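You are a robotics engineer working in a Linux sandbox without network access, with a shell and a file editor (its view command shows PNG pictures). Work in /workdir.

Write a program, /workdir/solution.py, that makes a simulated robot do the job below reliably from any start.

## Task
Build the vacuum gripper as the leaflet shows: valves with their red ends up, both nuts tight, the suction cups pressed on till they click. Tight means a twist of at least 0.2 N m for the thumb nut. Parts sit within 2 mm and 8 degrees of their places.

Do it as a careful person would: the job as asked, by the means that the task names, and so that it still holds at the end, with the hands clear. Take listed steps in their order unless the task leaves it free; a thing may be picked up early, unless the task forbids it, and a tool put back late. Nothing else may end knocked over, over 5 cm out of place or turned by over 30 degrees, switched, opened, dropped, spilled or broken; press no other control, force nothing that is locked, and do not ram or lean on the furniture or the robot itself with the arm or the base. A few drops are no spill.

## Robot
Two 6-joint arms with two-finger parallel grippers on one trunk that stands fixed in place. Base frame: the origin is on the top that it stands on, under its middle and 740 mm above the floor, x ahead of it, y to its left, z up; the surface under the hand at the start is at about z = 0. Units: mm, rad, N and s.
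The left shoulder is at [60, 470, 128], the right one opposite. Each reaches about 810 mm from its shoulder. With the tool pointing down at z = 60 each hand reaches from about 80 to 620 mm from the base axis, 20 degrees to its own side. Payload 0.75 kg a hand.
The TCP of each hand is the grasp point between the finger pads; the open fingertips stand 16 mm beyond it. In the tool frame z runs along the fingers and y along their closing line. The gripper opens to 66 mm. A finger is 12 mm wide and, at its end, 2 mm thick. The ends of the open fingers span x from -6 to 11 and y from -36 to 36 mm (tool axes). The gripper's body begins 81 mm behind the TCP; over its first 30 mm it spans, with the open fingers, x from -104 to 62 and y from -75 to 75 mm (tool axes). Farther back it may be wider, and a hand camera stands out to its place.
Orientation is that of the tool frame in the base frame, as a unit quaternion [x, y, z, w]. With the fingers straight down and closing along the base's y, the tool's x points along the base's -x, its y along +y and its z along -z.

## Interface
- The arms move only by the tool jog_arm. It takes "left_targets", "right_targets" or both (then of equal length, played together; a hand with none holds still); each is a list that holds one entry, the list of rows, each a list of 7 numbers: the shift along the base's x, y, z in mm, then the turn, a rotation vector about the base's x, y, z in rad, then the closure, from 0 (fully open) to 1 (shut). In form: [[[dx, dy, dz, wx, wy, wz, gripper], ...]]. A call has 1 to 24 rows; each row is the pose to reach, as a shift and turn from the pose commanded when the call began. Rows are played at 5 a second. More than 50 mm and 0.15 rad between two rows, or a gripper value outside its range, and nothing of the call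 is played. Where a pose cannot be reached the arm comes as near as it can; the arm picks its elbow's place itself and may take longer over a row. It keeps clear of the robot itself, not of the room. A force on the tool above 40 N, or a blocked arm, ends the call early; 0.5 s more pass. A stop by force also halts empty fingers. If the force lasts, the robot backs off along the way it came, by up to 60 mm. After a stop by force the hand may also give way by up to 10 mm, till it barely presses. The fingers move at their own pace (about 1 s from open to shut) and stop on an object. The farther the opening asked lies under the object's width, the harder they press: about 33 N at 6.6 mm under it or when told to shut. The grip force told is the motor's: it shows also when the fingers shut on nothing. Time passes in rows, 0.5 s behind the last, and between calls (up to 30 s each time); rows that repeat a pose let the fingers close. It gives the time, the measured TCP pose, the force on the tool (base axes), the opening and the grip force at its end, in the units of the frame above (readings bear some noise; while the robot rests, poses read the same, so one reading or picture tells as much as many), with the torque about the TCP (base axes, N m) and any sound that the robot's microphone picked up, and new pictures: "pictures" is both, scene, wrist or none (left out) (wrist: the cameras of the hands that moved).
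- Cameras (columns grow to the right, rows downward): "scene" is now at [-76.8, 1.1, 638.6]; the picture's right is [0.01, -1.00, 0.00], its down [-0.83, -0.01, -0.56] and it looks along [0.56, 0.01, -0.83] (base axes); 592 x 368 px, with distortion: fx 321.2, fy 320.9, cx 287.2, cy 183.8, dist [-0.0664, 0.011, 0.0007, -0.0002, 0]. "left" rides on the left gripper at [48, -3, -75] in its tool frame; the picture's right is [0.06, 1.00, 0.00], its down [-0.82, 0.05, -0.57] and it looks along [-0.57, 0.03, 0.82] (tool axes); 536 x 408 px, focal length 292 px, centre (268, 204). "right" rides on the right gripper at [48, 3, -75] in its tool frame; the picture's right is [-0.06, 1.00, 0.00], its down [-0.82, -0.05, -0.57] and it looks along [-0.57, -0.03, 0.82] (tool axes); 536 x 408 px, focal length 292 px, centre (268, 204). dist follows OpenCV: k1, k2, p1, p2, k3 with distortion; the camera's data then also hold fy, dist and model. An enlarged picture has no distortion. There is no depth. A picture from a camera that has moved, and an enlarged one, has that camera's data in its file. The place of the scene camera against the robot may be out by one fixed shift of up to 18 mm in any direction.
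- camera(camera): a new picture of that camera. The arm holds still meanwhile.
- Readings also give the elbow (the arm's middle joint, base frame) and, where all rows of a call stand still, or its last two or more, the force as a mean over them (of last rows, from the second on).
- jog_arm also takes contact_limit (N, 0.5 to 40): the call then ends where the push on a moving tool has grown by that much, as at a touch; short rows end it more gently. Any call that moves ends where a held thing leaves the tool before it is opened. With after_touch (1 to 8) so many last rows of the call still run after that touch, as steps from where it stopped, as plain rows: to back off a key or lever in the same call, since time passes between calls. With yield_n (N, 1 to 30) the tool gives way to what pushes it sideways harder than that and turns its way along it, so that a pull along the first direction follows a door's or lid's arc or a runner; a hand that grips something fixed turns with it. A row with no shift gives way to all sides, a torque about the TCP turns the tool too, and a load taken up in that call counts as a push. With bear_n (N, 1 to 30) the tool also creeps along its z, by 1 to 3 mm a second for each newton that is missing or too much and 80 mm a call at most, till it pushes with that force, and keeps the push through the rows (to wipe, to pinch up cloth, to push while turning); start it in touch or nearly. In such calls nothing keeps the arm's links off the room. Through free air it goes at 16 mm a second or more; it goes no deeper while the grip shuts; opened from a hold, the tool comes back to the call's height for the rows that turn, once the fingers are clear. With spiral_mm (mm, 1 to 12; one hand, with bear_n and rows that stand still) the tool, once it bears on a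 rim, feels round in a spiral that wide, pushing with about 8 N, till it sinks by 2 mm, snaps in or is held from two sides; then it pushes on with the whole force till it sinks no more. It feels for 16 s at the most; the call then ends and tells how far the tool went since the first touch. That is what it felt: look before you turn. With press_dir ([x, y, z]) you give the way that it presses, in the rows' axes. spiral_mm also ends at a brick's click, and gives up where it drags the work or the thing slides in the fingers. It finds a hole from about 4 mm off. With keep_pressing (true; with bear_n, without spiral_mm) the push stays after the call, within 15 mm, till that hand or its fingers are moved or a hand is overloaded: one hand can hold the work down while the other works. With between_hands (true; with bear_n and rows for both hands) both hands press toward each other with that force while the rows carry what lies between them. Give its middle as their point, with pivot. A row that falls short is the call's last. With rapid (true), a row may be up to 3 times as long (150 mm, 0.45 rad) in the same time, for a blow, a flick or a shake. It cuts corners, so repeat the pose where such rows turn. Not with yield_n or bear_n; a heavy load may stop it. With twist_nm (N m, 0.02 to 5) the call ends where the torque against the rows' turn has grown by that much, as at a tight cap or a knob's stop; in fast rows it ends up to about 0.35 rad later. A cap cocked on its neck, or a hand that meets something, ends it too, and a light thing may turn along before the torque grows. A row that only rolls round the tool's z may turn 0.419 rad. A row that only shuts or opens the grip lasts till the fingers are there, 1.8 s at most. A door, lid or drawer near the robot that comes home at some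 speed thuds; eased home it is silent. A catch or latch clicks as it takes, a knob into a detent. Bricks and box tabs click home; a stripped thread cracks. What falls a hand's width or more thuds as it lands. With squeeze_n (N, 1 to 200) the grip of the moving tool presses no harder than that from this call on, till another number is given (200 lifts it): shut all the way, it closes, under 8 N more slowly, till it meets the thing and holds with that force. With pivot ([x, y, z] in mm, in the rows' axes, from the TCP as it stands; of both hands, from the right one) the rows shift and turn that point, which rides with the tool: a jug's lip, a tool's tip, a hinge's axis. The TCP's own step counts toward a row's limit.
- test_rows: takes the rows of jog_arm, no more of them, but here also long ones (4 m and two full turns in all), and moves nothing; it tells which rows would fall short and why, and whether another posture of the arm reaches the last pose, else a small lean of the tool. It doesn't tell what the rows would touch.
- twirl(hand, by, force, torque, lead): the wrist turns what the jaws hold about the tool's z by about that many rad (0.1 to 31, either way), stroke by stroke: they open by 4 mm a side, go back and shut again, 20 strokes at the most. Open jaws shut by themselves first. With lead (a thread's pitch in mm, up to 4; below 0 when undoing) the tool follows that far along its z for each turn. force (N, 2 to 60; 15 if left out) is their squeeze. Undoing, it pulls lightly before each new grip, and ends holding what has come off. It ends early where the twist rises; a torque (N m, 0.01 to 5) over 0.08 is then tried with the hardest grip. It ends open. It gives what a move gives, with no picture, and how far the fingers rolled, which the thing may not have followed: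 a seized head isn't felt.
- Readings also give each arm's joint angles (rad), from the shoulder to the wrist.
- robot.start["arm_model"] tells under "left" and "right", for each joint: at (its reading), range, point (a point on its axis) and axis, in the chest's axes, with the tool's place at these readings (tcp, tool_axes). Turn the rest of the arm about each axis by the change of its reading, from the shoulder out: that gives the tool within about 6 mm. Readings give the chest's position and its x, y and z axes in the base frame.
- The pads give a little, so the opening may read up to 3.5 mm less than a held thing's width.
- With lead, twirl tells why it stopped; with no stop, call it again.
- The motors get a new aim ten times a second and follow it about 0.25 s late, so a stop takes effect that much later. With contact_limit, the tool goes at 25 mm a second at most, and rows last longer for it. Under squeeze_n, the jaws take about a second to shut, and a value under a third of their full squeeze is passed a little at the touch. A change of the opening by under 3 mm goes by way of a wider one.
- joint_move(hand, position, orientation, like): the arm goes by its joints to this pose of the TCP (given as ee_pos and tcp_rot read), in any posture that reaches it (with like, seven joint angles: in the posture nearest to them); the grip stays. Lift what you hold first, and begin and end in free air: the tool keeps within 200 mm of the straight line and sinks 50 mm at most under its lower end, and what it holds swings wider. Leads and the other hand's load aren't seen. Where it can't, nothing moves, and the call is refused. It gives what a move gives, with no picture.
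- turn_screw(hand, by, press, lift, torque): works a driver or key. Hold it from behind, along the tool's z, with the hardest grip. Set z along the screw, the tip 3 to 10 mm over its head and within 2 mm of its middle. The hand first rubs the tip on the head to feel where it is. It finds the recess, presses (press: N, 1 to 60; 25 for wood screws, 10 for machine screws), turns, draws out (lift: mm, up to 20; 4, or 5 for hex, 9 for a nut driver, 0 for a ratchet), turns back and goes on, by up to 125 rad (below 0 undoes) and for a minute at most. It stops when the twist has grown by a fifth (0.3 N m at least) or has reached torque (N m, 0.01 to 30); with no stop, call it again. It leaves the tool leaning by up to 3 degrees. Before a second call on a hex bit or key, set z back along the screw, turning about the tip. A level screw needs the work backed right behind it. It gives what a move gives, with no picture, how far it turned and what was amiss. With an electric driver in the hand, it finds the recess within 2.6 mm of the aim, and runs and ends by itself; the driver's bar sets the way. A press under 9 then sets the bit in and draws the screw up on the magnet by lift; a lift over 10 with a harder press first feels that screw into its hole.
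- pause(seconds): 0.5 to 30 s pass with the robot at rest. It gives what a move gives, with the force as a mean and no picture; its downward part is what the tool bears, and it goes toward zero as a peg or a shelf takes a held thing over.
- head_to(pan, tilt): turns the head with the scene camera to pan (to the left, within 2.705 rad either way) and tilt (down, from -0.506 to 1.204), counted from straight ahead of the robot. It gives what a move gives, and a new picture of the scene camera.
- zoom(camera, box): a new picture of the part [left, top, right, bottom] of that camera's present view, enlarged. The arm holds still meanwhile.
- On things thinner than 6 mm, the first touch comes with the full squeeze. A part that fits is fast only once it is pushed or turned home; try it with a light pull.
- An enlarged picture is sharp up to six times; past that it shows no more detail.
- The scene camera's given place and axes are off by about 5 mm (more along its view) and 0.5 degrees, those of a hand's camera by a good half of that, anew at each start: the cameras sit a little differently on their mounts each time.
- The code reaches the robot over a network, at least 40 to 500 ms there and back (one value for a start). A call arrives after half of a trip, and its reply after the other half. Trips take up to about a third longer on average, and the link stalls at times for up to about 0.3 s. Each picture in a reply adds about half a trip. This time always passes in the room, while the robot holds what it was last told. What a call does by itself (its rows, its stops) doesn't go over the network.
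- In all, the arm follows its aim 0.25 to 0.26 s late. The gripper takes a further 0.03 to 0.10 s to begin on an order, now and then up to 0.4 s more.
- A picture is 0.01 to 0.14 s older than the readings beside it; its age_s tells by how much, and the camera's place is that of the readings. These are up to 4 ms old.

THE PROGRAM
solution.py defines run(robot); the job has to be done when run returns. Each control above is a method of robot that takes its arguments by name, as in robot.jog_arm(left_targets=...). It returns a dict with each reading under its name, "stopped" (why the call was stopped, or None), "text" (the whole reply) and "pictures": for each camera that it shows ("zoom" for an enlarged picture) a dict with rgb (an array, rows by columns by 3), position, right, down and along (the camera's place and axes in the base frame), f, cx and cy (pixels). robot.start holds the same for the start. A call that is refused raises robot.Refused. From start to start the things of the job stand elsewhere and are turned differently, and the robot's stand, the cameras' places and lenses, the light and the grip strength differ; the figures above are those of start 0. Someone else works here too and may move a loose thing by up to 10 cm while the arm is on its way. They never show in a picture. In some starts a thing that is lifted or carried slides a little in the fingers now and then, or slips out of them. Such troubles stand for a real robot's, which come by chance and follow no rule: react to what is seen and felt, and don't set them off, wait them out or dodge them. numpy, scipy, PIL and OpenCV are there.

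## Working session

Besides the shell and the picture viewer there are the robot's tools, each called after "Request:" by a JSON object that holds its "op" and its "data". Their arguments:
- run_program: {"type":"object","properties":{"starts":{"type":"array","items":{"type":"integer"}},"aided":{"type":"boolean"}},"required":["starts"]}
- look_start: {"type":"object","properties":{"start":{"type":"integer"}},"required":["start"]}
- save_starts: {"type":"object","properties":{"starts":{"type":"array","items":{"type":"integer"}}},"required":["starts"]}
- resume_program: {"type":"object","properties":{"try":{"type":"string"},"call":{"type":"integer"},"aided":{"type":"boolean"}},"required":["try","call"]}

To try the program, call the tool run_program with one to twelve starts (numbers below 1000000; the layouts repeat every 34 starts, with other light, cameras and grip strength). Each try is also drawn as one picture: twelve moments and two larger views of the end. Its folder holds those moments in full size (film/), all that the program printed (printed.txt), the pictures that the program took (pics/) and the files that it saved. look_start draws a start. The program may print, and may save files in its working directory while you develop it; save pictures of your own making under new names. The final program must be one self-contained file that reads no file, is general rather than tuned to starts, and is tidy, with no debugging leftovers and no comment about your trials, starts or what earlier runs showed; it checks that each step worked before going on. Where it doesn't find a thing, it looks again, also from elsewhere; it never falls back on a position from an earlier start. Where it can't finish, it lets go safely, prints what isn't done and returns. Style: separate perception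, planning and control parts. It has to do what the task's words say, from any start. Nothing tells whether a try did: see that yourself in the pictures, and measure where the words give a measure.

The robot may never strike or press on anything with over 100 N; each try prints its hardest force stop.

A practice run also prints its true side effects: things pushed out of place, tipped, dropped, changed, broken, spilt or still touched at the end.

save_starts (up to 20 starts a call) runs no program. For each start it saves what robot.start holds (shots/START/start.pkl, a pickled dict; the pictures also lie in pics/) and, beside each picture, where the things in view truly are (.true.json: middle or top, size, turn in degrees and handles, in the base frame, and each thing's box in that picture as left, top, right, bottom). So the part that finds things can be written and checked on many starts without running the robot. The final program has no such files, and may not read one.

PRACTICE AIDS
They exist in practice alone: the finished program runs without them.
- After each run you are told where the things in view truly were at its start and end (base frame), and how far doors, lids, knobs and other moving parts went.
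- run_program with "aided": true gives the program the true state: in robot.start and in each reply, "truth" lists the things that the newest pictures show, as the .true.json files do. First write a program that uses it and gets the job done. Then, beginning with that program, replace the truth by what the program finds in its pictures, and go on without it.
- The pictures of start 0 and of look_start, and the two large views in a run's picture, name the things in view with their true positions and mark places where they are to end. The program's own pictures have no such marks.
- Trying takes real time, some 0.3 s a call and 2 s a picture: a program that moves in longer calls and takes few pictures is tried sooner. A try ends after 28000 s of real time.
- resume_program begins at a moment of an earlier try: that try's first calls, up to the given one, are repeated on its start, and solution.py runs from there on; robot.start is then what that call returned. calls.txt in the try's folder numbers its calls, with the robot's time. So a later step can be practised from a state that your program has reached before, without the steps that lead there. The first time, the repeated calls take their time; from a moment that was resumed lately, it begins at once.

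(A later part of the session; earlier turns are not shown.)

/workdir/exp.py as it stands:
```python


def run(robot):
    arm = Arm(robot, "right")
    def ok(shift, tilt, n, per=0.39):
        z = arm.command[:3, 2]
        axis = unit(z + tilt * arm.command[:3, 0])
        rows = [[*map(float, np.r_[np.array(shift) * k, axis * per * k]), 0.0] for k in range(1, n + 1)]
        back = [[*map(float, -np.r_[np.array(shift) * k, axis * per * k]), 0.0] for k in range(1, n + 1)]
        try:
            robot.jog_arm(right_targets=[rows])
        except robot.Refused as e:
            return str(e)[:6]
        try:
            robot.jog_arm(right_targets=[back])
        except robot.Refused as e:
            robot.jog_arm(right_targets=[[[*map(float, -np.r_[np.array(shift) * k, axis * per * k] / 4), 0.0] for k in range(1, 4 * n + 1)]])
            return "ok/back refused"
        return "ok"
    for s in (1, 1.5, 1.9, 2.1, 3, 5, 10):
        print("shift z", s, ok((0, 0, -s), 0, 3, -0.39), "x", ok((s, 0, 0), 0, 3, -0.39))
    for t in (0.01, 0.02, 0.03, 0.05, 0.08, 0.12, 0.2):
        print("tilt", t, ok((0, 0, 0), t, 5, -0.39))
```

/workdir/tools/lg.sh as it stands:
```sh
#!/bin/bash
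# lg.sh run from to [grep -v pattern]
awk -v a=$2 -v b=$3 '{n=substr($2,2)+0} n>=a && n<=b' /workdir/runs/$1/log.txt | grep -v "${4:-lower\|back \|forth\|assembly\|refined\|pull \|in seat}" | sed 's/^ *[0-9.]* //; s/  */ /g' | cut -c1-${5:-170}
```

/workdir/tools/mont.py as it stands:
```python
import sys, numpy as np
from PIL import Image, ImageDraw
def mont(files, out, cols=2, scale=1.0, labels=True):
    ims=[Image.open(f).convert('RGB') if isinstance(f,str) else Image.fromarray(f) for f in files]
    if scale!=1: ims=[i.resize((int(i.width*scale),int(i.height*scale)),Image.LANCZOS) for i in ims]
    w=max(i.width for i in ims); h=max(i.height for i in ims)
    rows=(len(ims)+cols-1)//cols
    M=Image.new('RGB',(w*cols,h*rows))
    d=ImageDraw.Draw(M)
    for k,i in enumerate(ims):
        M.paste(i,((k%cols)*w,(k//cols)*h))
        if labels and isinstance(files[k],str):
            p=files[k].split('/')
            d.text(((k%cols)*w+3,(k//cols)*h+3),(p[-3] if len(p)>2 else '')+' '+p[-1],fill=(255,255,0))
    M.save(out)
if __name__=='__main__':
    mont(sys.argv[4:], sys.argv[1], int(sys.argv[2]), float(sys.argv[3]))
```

```bash
cd /workdir && grep -n "isn't in its" -B16 runs/027_start12/log.txt | sed 's/^[0-9]*. *[0-9.]* //; s/  */ /g' | cut -c1-150 | head -20; r=runs/027_start11; ls $r | grep "^o_" | tr '\n' ' ' | cut -c1-900; python tools/mont.py v/a.png 3 1 $r/o_0063_sight_ejector.jpg $r/o_0065_sight_ejector.jpg $r/o_0077_sight_ejector.jpg $r/o_0097_sight_ejector.jpg $(ls $r/o_01[12]*ejector.jpg | head -2)
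```

```text
#134 seen [ 2.23 0.77 -1.17 0.05 -0.02 -0. ] upright 0.68
#139 gripped 13.7 [-0.15 0.28 0.01]
#139 DELIVER valve seat [330. -66. 6.] lean 0 tool 0 1
#141 held valve [-0.66 -0.18 0.61] [ 0. -25.48 0. ] 68 81
#141 assembly [0.08 0.5 1.19] -0.12 188 229
#141 DELIVER valve seat [330. -65. 6.] lean 0 tool 26 2
#143 held valve [-0.13 -0.01 0.27] [-0. 0.02 -0. ] 68 81
#143 assembly [0.24 0.05 0.25] -0.04 191 201
#147 lower [ 0.67 1.71 11.14] [0.0, 0.2, 1.5] 13.7 0
#148 lower [-0.84 -0.89 6.21] [0.8, 3.0, 3.4] 13.7 0
#149 lower [-0.95 1.15 4.95] [1.1, 3.2, 9.0] 13.7 1
#150 lower [-0.93 1.87 4.5 ] [-0.1, 1.7, 9.9] 13.7 2
#151 lower [-1.95 3.08 3.11] [0.2, 4.7, 11.5] 13.7 3
#154 in seat [-0.59 -1.64 -0.15 0.23 -0.01 0.01] 39 80
#156 in seat [-0.36 -0.75 -0.56 0.14 -0. -0.01] 15 64
#156 seated False ('check val', [-2.4, 2.0, 4.0], 53)
#156 SETBACK the valve isn't in its place [('check valve', [328.0, -63.0, 21.0], 53)]
o_0033_survey.jpg o_0063_sight_ejector.jpg o_0065_sight_ejector.jpg o_0067_sight_ejector.jpg o_0069_sight_ejector.jpg o_0071_sight_ejector.jpg o_0073_sight_ejector.jpg o_0075_sight_ejector.jpg o_0077_sight_ejector.jpg o_0092_survey.jpg o_0097_missing_ejector.jpg o_0097_sight_ejector.jpg o_0110_survey.jpg o_0112_sight_ejector.jpg o_0114_sight_ejector.jpg o_0116_missing_ejector.jpg o_0116_sight_ejector.jpg o_0122_survey.jpg o_0166_survey.jpg o_0168_sight_ejector.jpg o_0170_sight_ejector.jpg o_0172_missing_ejector.jpg o_0172_sight_ejector.jpg o_0178_survey.jpg o_0222_survey.jpg o_0224_sight_ejector.jpg o_0226_sight_ejector.jpg o_0228_missing_ejector.jpg o_0228_sight_ejector.jpg o_0234_survey.jpg 
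```

View /workdir/v/a.png

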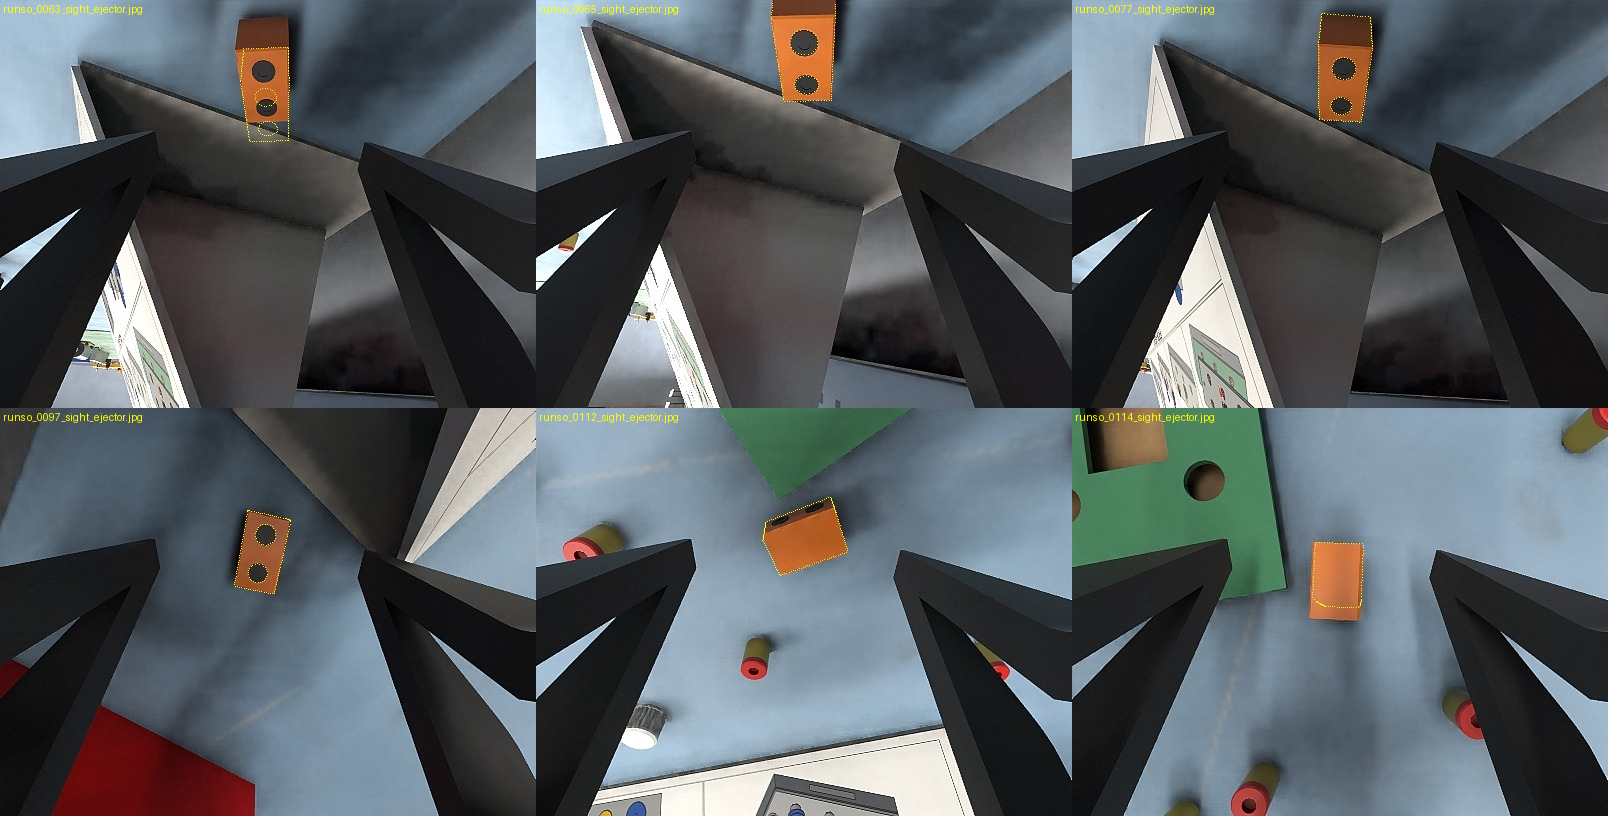

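```bash
cd /workdir && r=runs/027_start12; python tools/mont.py v/a.png 3 1 $r/o_0134_sight_valve.jpg $r/o_0141_held_valve.jpg $r/o_0143_held_valve.jpg $r/o_0154_seated_valve.jpg $r/o_0156_seated_valve.jpg $r/o_0222_sight_valve.jpg; tools/lg.sh 027_start12 128 141 "back \|forth\|pull \|stand" 200 | head; for s in 10 18; do grep -A7 "DROPPED" runs/027_start$s/log.txt | tail -8 | sed 's/^ *[0-9.]* //; s/  */ /g' | cut -c1-170; done
```

```text
#128 lower [ 0.37 -0.36 0.25] [0.3, 0.9, 1.7] 13.7 0
#131 in seat [ 0.56 -0.56 -0.44 -0.04 0.1 -0.03] 49 64
#131 seated True ('check val', [1.4, 0.6, 0.0], 0)
#131 FETCH valve right tilt 0 15 7.0 upright [215. 50. 11.] seat [ 68. -32.]
#134 refined [-0.05 -0.22 -1.17] 69 102
#134 seen [ 2.23 0.77 -1.17 0.05 -0.02 -0. ] upright 0.68
#139 gripped 13.7 [-0.15 0.28 0.01]
#139 DELIVER valve seat [330. -66. 6.] lean 0 tool 0 1
#141 held valve [-0.66 -0.18 0.61] [ 0. -25.48 0. ] 68 81
#141 assembly [0.08 0.5 1.19] -0.12 188 229
#494 DROPPED small cup [353. -71. 122.] 6 13
#494 SETBACK test drop []
#494 LOST small cup [305.17 13.11 150.04]
#500 stand [191.42 93.25] [ 271.21 -245.07 0.45] 277 338
#500 stand [188.62 94.96] [271.46 364.39 -0.13] 275 304
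#500 survey sma68 2 5
#500 FETCH small cup right tilt 8 31.6 7.0 upright [ 566. -301. 16.] seat [ 0. -32.]
#502 refined [-0.75 -0.24 1.1 ] 97 116
#44 DROPPED ejector [221. -27. 89.] 7 12
#44 SETBACK test drop []
#44 LOST ejector [159.59 -41.86 112.34]
#50 survey gas97 cup98 lar92 lar92 lar91 lar90 sma82 sma77 eje83 thu91 thu87 fil96 val87 val87 val86 val86 val84 val84 0 4
#50 FETCH ejector left tilt 8 18 7.0 upright [233. -27. 11.] seat [38. 0.]
#52 refined [ 1.38 -1.02 0.26] 48 193
#52 seen [-2.13 -7.07 0. 0. 0. 74.61] upright 0.25
#52 SETBACK no hand can take the ejector where it is []
```

View /workdir/v/a.png

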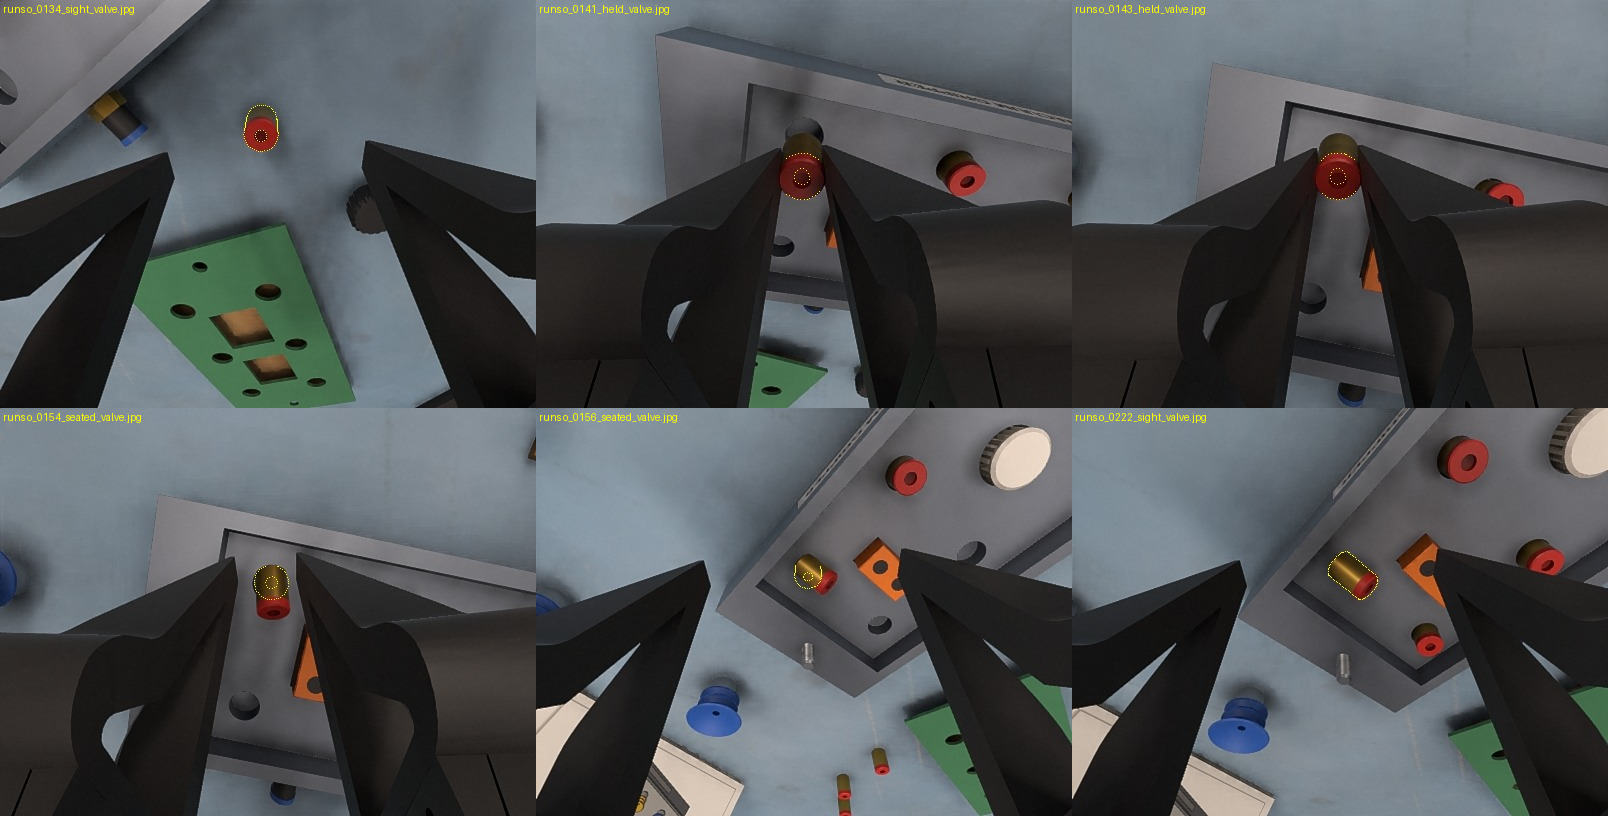

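```bash
cd /workdir && tools/lg.sh 027_start10 520 600 "lower\|back \|forth\|assembly\|pull \|in seat\|stand" 160| head -12; echo; grep -A22 "DROPPED thumb" runs/027_start7/log.txt | grep -v stand | sed 's/^ *[0-9.]* //; s/  */ /g' | cut -c1-170; echo;  grep -A26 "DROPPED large" runs/027_start17/log.txt | grep -v "stand\|lower" | sed 's/^ *[0-9.]* //; s/  */ /g' | cut -c1-170; ls runs/027_start10 | grep "o_0[56]" | tail -8| tr '\n' ' '; ls runs/027_start7 | grep "o_0[45]" | tail -22 | tr '\n' ' '; ls runs/027_start17 | grep "o_0[5-8]" | tail -50 | head -24| tr '\n' ' '
```

```text
#520 seated True ('cup plate', [30.1, -4.2, -13.0], 0)
#529 refined [-1.95 2.31 -0.02] 29 121
#529 FETCH small cup right tilt 142 16 7.0 upside down [296. -1. 16.] seat [ 0. 32.]
#532 refined [-2.67 1.25 0.14] 18 99
#532 refined [-1.47 1.86 0.05] 25 99
#532 seen [ 3.73 -7.73 0. 0. 0. 0. ] upside down 0.25
#532 FETCH small cup right tilt 142 16 7.0 upside down [300. -9. 16.] seat [ 0. 32.]
#534 refined [1.38 1. 0.15] 21 99
#534 refined [-0.89 0.11 0.77] 91 184
#534 seen [-13.03 19.29 -23.8 -86.63 -56.26 4.24] lying 0.49
#534 FETCH small cup right tilt 32 31.6 4.0 lying [296. -2. 12.] seat [ 0. 32.]
#537 refined [-0.77 1.27 0.43] 29 112

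#381 DROPPED thumb nut [ 203. -145. 103.] 24 31
#381 SETBACK test drop [('thumb nut', [178.0, -204.0, 10.0], 180), ('large suction cup', [481.0, -299.0, 16.0], 76)]
#381 LOST thumb nut [ 220.48 -138.83 131.45]
#388 survey lar91 lar91 lar88 lar85 sma76 sma73 thu(upside down)78 2 4
#390 refined [-0.55 -0.46 0.35] 100 100
#390 FETCH thumb nut right tilt 142 27 7.0 upside down [ 184. -203. 10.] seat [105. 0.]
#393 refined [2.09 0.14 0.61] 103 103
#393 seen [ 2.09 0.14 0.61 0.02 -0.09 0. ] upside down 1.0
#401 [jog_arm] stopped in row 1 (right hand): the force on the tool passed its limit at 46 N (the readings are from after the stop); the commanded pose is now the measure
#401 SETBACK the fingers don't get hold of the thumb nut [('thumb nut', [178.0, -204.0, 10.0], 180), ('large suction cup', [481.0, -299.0, 16.0], 76)]
#408 survey lar92 lar91 lar88 lar86 sma77 sma73 thu(upside down)77 2 4
#410 refined [-0.35 -0.53 0.37] 100 100
#410 FETCH thumb nut right tilt 142 27 7.0 upside down [ 184. -203. 10.] seat [105. 0.]
#413 refined [1.21 0.16 0.48] 103 103
#413 seen [ 1.21 0.16 0.48 -0.03 0.03 0. ] upside down 1.0
#420 [jog_arm] stopped in row 1 (right hand): the force on the tool passed its limit at 44 N (the readings are from after the stop); the commanded pose is now the measure
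#420 SETBACK the right arm was stopped: stopped in row 1 (right hand): the force on the tool passed its limit at 44 N (the readings are from after the stop); the commande

#525 DROPPED large cup [458. -75. 127.] 3 12
#525 SETBACK test drop [('filter cartridge', [196.0, 67.0, 17.0], 180)]
#525 LOST large cup [402.38 5.07 158.23]
#531 survey lar95 lar88 lar87 lar(lying)66 sma74 sma72 2 4
#533 refined [0.26 0.01 0.34] 110 142
#533 FETCH large cup left tilt 142 20 7.0 upside down [ 383. -105. 18.] seat [68. 32.]
#536 refined [-0.15 0.28 1.51] 63 108
#536 refined [-1.23 0.5 -0.41] 30 129
#536 seen [ -25.41 4.06 -25.04 0.2 -105.13 0.26] lying 0.23
#536 FETCH large cup right tilt 32 41.8 7.0 lying [ 375. -101. 16.] seat [68. 32.]
#540 refined [-2.07 -0.25 0.32] 12 117
#540 refined [ 0.12 -1.21 -0.08] 16 140
#540 seen [ 40.35 -22.49 0. -22.12 -22.12 79.52] lying 0.11
#540 FETCH large cup left tilt 32 41.8 7.0 lying [ 398. -106. 16.] seat [68. 32.]
#544 refined [-1.21 -0.25 -0.33] 9 146
#544 refined [-0.83 -2.29 0.71] 15 154
#544 seen [-13.45 49.95 -11.31 74.1 -0. -0. ] upright 0.1
#544 FETCH large cup right tilt 24 41.8 7.0 upright [385. -73. 18.] seat [68. 32.]
#547 refined [ 1.43 -0.27 0.11] 5 154
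#547 SETBACK the large cup isn't where it was seen [('filter cartridge', [196.0, 67.0, 17.0], 180)]
#552 survey lar95 lar88 lar87 lar(lying)66 sma74 sma72 2 4
#554 refined [0.22 0.37 0.14] 108 140
#554 FETCH large cup left tilt 142 20 7.0 upside down [ 383. -105. 18.] seat [68. 32.]
o_0623_survey.jpg o_0629_sight_small_cup.jpg o_0631_sight_small_cup.jpg o_0634_sight_small_cup.jpg o_0637_sight_small_cup.jpg o_0643_survey.jpg o_0649_sight_small_cup.jpg o_0651_sight_small_cup.jpg o_0408_survey.jpg o_0410_sight_thumb_nut.jpg o_0413_sight_thumb_nut.jpg o_0426_survey.jpg o_0428_sight_thumb_nut.jpg o_0431_sight_thumb_nut.jpg o_0442_survey.jpg o_0444_sight_thumb_nut.jpg o_0447_sight_thumb_nut.jpg o_0458_held_thumb_nut.jpg o_0468_sight_thumb_nut.jpg o_0471_sight_thumb_nut.jpg o_0489_survey.jpg o_0491_sight_thumb_nut.jpg o_0494_sight_thumb_nut.jpg o_0512_survey.jpg o_0514_sight_thumb_nut.jpg o_0517_sight_thumb_nut.jpg o_0535_survey.jpg o_0537_sight_thumb_nut.jpg o_0540_sight_thumb_nut.jpg o_0711_missing_large_cup.jpg o_0711_sight_large_cup.jpg o_0716_survey.jpg o_0718_sight_large_cup.jpg o_0721_sight_large_cup.jpg o_0725_sight_large_cup.jpg o_0728_sight_large_cup.jpg o_0731_missing_large_cup.jpg o_0731_sight_large_cup.jpg o_0736_survey.jpg o_0738_sight_large_cup.jpg o_0741_sight_large_cup.jpg o_0744_sight_large_cup.jpg o_0747_sight_large_cup.jpg o_0749_sight_large_cup.jpg o_0752_sight_large_cup.jpg o_0756_sight_large_cup.jpg o_0760_sight_large_cup.jpg o_0763_sight_large_cup.jpg o_0766_sight_large_cup.jpg o_0769_sight_large_cup.jpg o_0771_sight_large_cup.jpg o_0774_sight_large_cup.jpg o_0777_sight_large_cup.jpg 
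```

```bash
cd /workdir && grep -A14 "DROPPED filter" runs/027_start17/log.txt | grep -v "stand\|lower" | sed 's/^ *[0-9.]* //; s/  */ /g' | cut -c1-170; a=runs/027_start10; b=runs/027_start17; c=runs/027_start7; python tools/mont.py v/a.png 3 1 $a/o_0529_sight_small_cup.jpg $a/o_0534_sight_small_cup.jpg $b/o_0533_sight_large_cup.jpg $b/o_0536_sight_large_cup.jpg $c/o_0393_sight_thumb_nut.jpg $(ls $b/o_00*sight_filter.jpg | tail -1) $(ls $b/o_00*sight_filter.jpg | head -1) runs/027_start18/o_0052_sight_ejector.jpg $c/o_0458_held_thumb_nut.jpg; tools/lg.sh 027_start7 393 480 "assembly\|stand\|survey" 220 | cut -c1-220 | head -36
```

```text
#72 DROPPED filter [226. 131. 179.] 16 25
#72 SETBACK test drop [('filter cartridge', [256.0, 367.0, 13.0], 90)]
#72 LOST filter [193.14 66.36 204.55]
#78 survey gas96 cup96 lar95 lar93 lar88 lar87 sma80 sma74 thu75 thu66 fil(lying)72 val87 val84 val84 val80 val79 val78 1 4
#80 refined [-1.79 -0.25 -0.37] 32 116
#80 FETCH filter left tilt 0 24.8 7.0 upright [251. 370. 11.] seat [-38. 0.]
#82 refined [ 0.91 0.04 -1.33] 113 116
#82 seen [ 1.75 11.46 11.07 87.96 -2.64 -2.75] lying 0.97
#82 FETCH filter left tilt 32 24.8 7.0 lying [252. 370. 11.] seat [-38. 0.]
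#85 refined [ 0.45 -0.04 0.7 ] 101 116
#85 seen [ 0.45 -0.04 0.7 0.78 0.1 0.45] lying 0.87
#91 gripped 23.5 [-1.09 0.59 -0.08]
#91 DELIVER filter seat [193. 70. 6.] lean 0 tool 32 1
#94 held filter [ 0.92 -0.03 -0.63] [0. 0.12 0. ] 49 50
#393 refined [2.09 0.14 0.61] 103 103
#393 seen [ 2.09 0.14 0.61 0.02 -0.09 0. ] upside down 1.0
#401 [jog_arm] stopped in row 1 (right hand): the force on the tool passed its limit at 46 N (the readings are from after the stop); the commanded pose is now the measured one stopped in row 1 (right hand): the force on 
#401 SETBACK the fingers don't get hold of the thumb nut [('thumb nut', [178.0, -204.0, 10.0], 180), ('large suction cup', [481.0, -299.0, 16.0], 76)]
#410 refined [-0.35 -0.53 0.37] 100 100
#410 FETCH thumb nut right tilt 142 27 7.0 upside down [ 184. -203. 10.] seat [105. 0.]
#413 refined [1.21 0.16 0.48] 103 103
#413 seen [ 1.21 0.16 0.48 -0.03 0.03 0. ] upside down 1.0
#420 [jog_arm] stopped in row 1 (right hand): the force on the tool passed its limit at 44 N (the readings are from after the stop); the commanded pose is now the measured one stopped in row 1 (right hand): the force on 
#420 SETBACK the right arm was stopped: stopped in row 1 (right hand): the force on the tool passed its limit at 44 N (the readings are from after the stop); the commanded pose is now the measured one [('thumb nut', [178
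#428 refined [-0.36 -0.5 0.41] 100 100
#428 FETCH thumb nut right tilt 142 27 7.0 upside down [ 185. -202. 10.] seat [105. 0.]
#431 refined [ 1.64 -0.23 0.51] 103 103
#431 seen [ 1.64 -0.23 0.51 0.02 -0.03 0.01] upside down 1.0
#436 [jog_arm] stopped in row 1 (right hand): the force on the tool passed its limit at 41 N (the readings are from after the stop); the commanded pose is now the measured one stopped in row 1 (right hand): the force on 
#436 SETBACK the right arm was stopped: stopped in row 1 (right hand): the force on the tool passed its limit at 41 N (the readings are from after the stop); the commanded pose is now the measured one [('thumb nut', [178
#444 refined [-0.43 -0.24 0.37] 99 99
#444 FETCH thumb nut right tilt 142 27 7.0 upside down [ 184. -203. 10.] seat [105. 0.]
#447 refined [ 1.8 -0.06 0.49] 103 103
#447 seen [ 1.8 -0.06 0.49 0.02 -0.07 0. ] upside down 1.0
#455 gripped 26.2 [-0.87 1.47 -0.24]
#455 DELIVER thumb nut bench [ 100. -297. 14.] lean 90 tool 52 1
#458 held thumb nut [ 0.23 -0.09 0.5 ] [-0. 0.86 -0. ] 71 71
#460 lower [0.38 0.63 9.99] [-1.3, -1.0, 0.3] 26.2 0
#461 lower [ 0.25 -0.1 6.12] [0.9, 0.4, 1.1] 26.2 0
#462 lower [ 0.48 -0.12 2.91] [0.7, -0.6, 1.8] 26.2 0
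#463 lower [ 0.2 0.26 -0.45] [3.0, -0.7, 6.2] 26.2 0
#468 refined [0.17 0.11 0.19] 120 124
#468 FETCH thumb nut right tilt 40 27 7.0 lying [ 90. -301. 14.] seat [105. 0.]
#470 [jog_arm] None right hand out of reach, approached as far as the arm can: row 16 (row 16: the arm would meet the robot's body; short by 4.0 mm and 0.0 rad)
#471 refined [0.88 0.6 0.55] 48 48
#471 seen [ 0.88 0.6 0.55 -0.16 0.43 -1.6 ] lying 1.0
#472 [jog_arm] None right hand out of reach, approached as far as the arm can: row 1 (row 1: the arm would meet the robot's body; short by 13.0 mm and 0.017 rad)
#473 [jog_arm] None right hand out of reach, approached as far as the arm can: row 1 (row 1: the arm would meet the robot's body; short by 4.0 mm and 0.0 rad)
#474 [jog_arm] None right hand out of reach, approached as far as the arm can: row 1 (row 1: the arm would meet the robot's body; short by 8.0 mm and 0.0 rad)
#475 [jog_arm] None right hand out of reach, approached as far as the arm can: row 1 (row 1: the arm would meet the robot's body; short by 8.0 mm and 0.0 rad)
```

View /workdir/v/a.png

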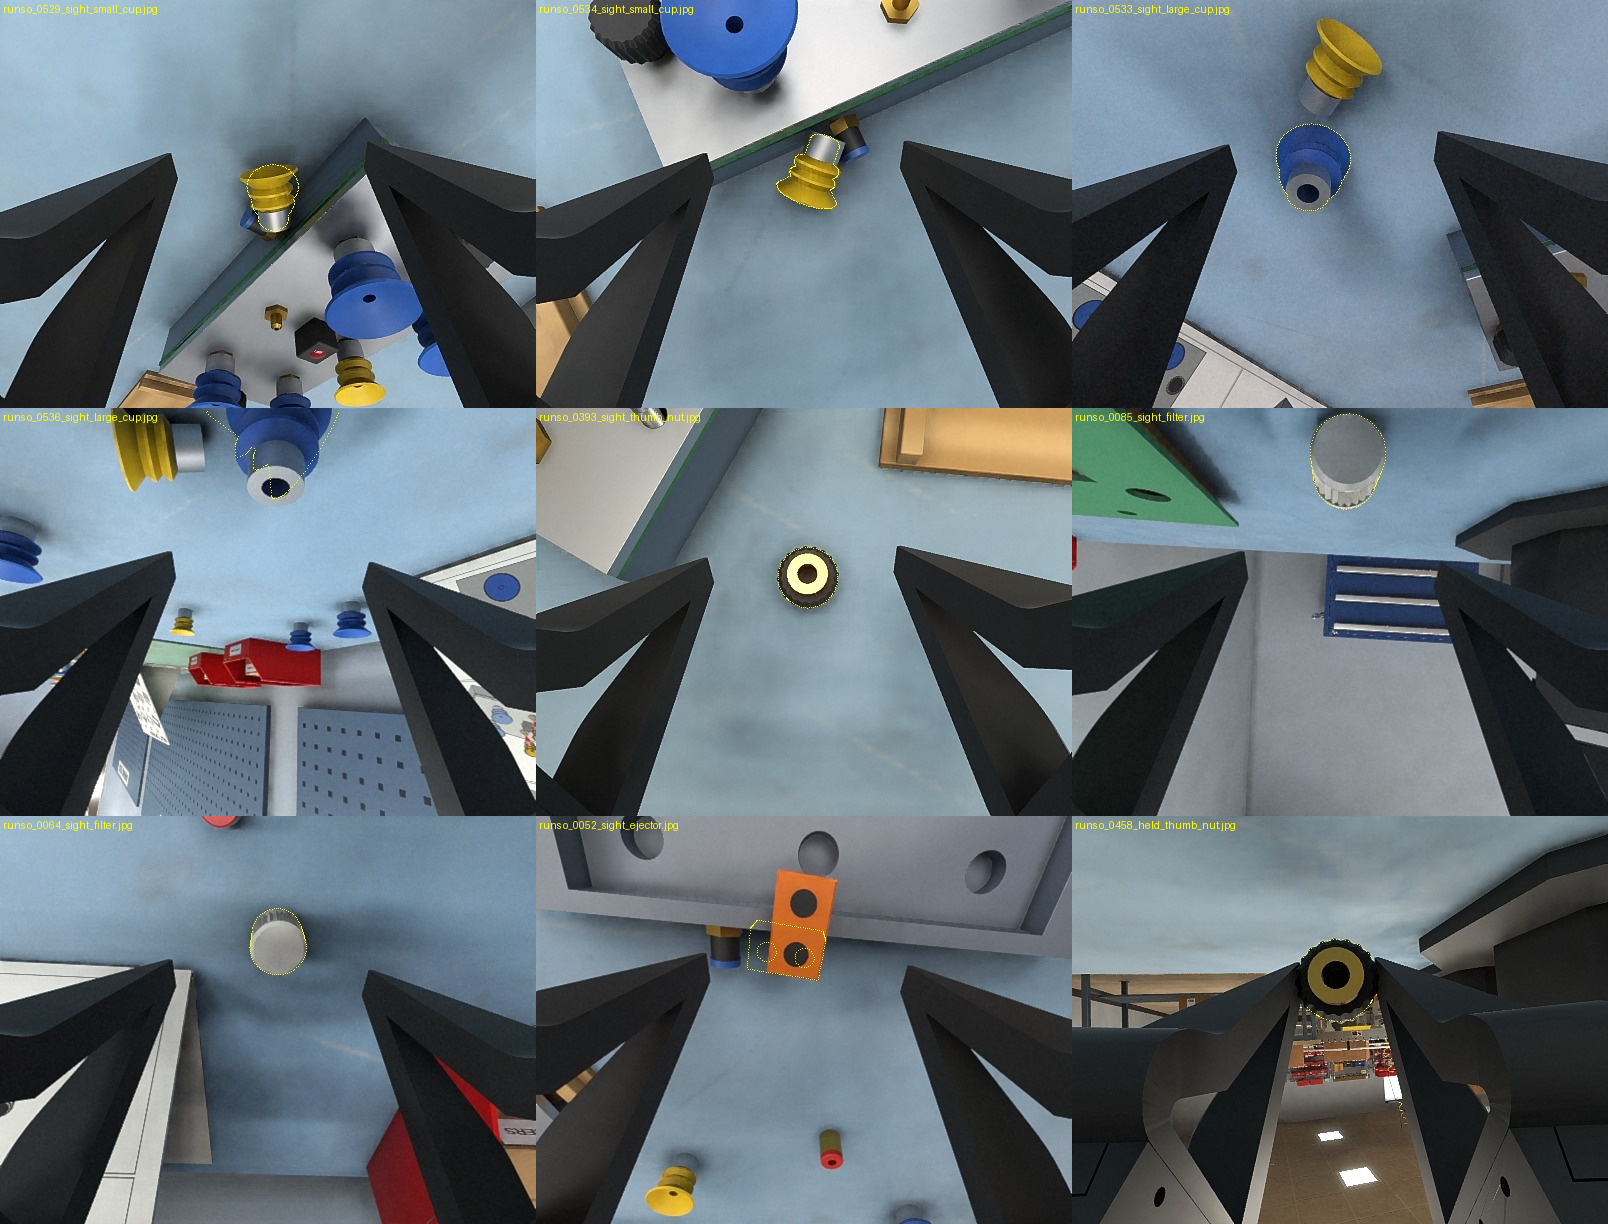

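```bash
cd /workdir && ls && cat build.sh && wc -l src/*
```

```text
__pycache__
build.sh
exp.py
lab.py
pics
runs
shots
solution.py
src
start0
tools
v
#!/bin/bash
# dev build: src + harness + lib + exp.py
cd /workdir; cat src/*.py tools/harness.py ${1:-exp.py} > solution.py; python -m py_compile solution.py
   216 src/a_geometry.py
   108 src/b1_robot.py
   159 src/b2_parts.py
   117 src/b3_layout.py
   195 src/c1_vision.py
   463 src/c2_finding.py
    88 src/c3_calibration.py
   376 src/d_planning.py
   397 src/e_control.py
   337 src/f_job.py
  2456 total
```

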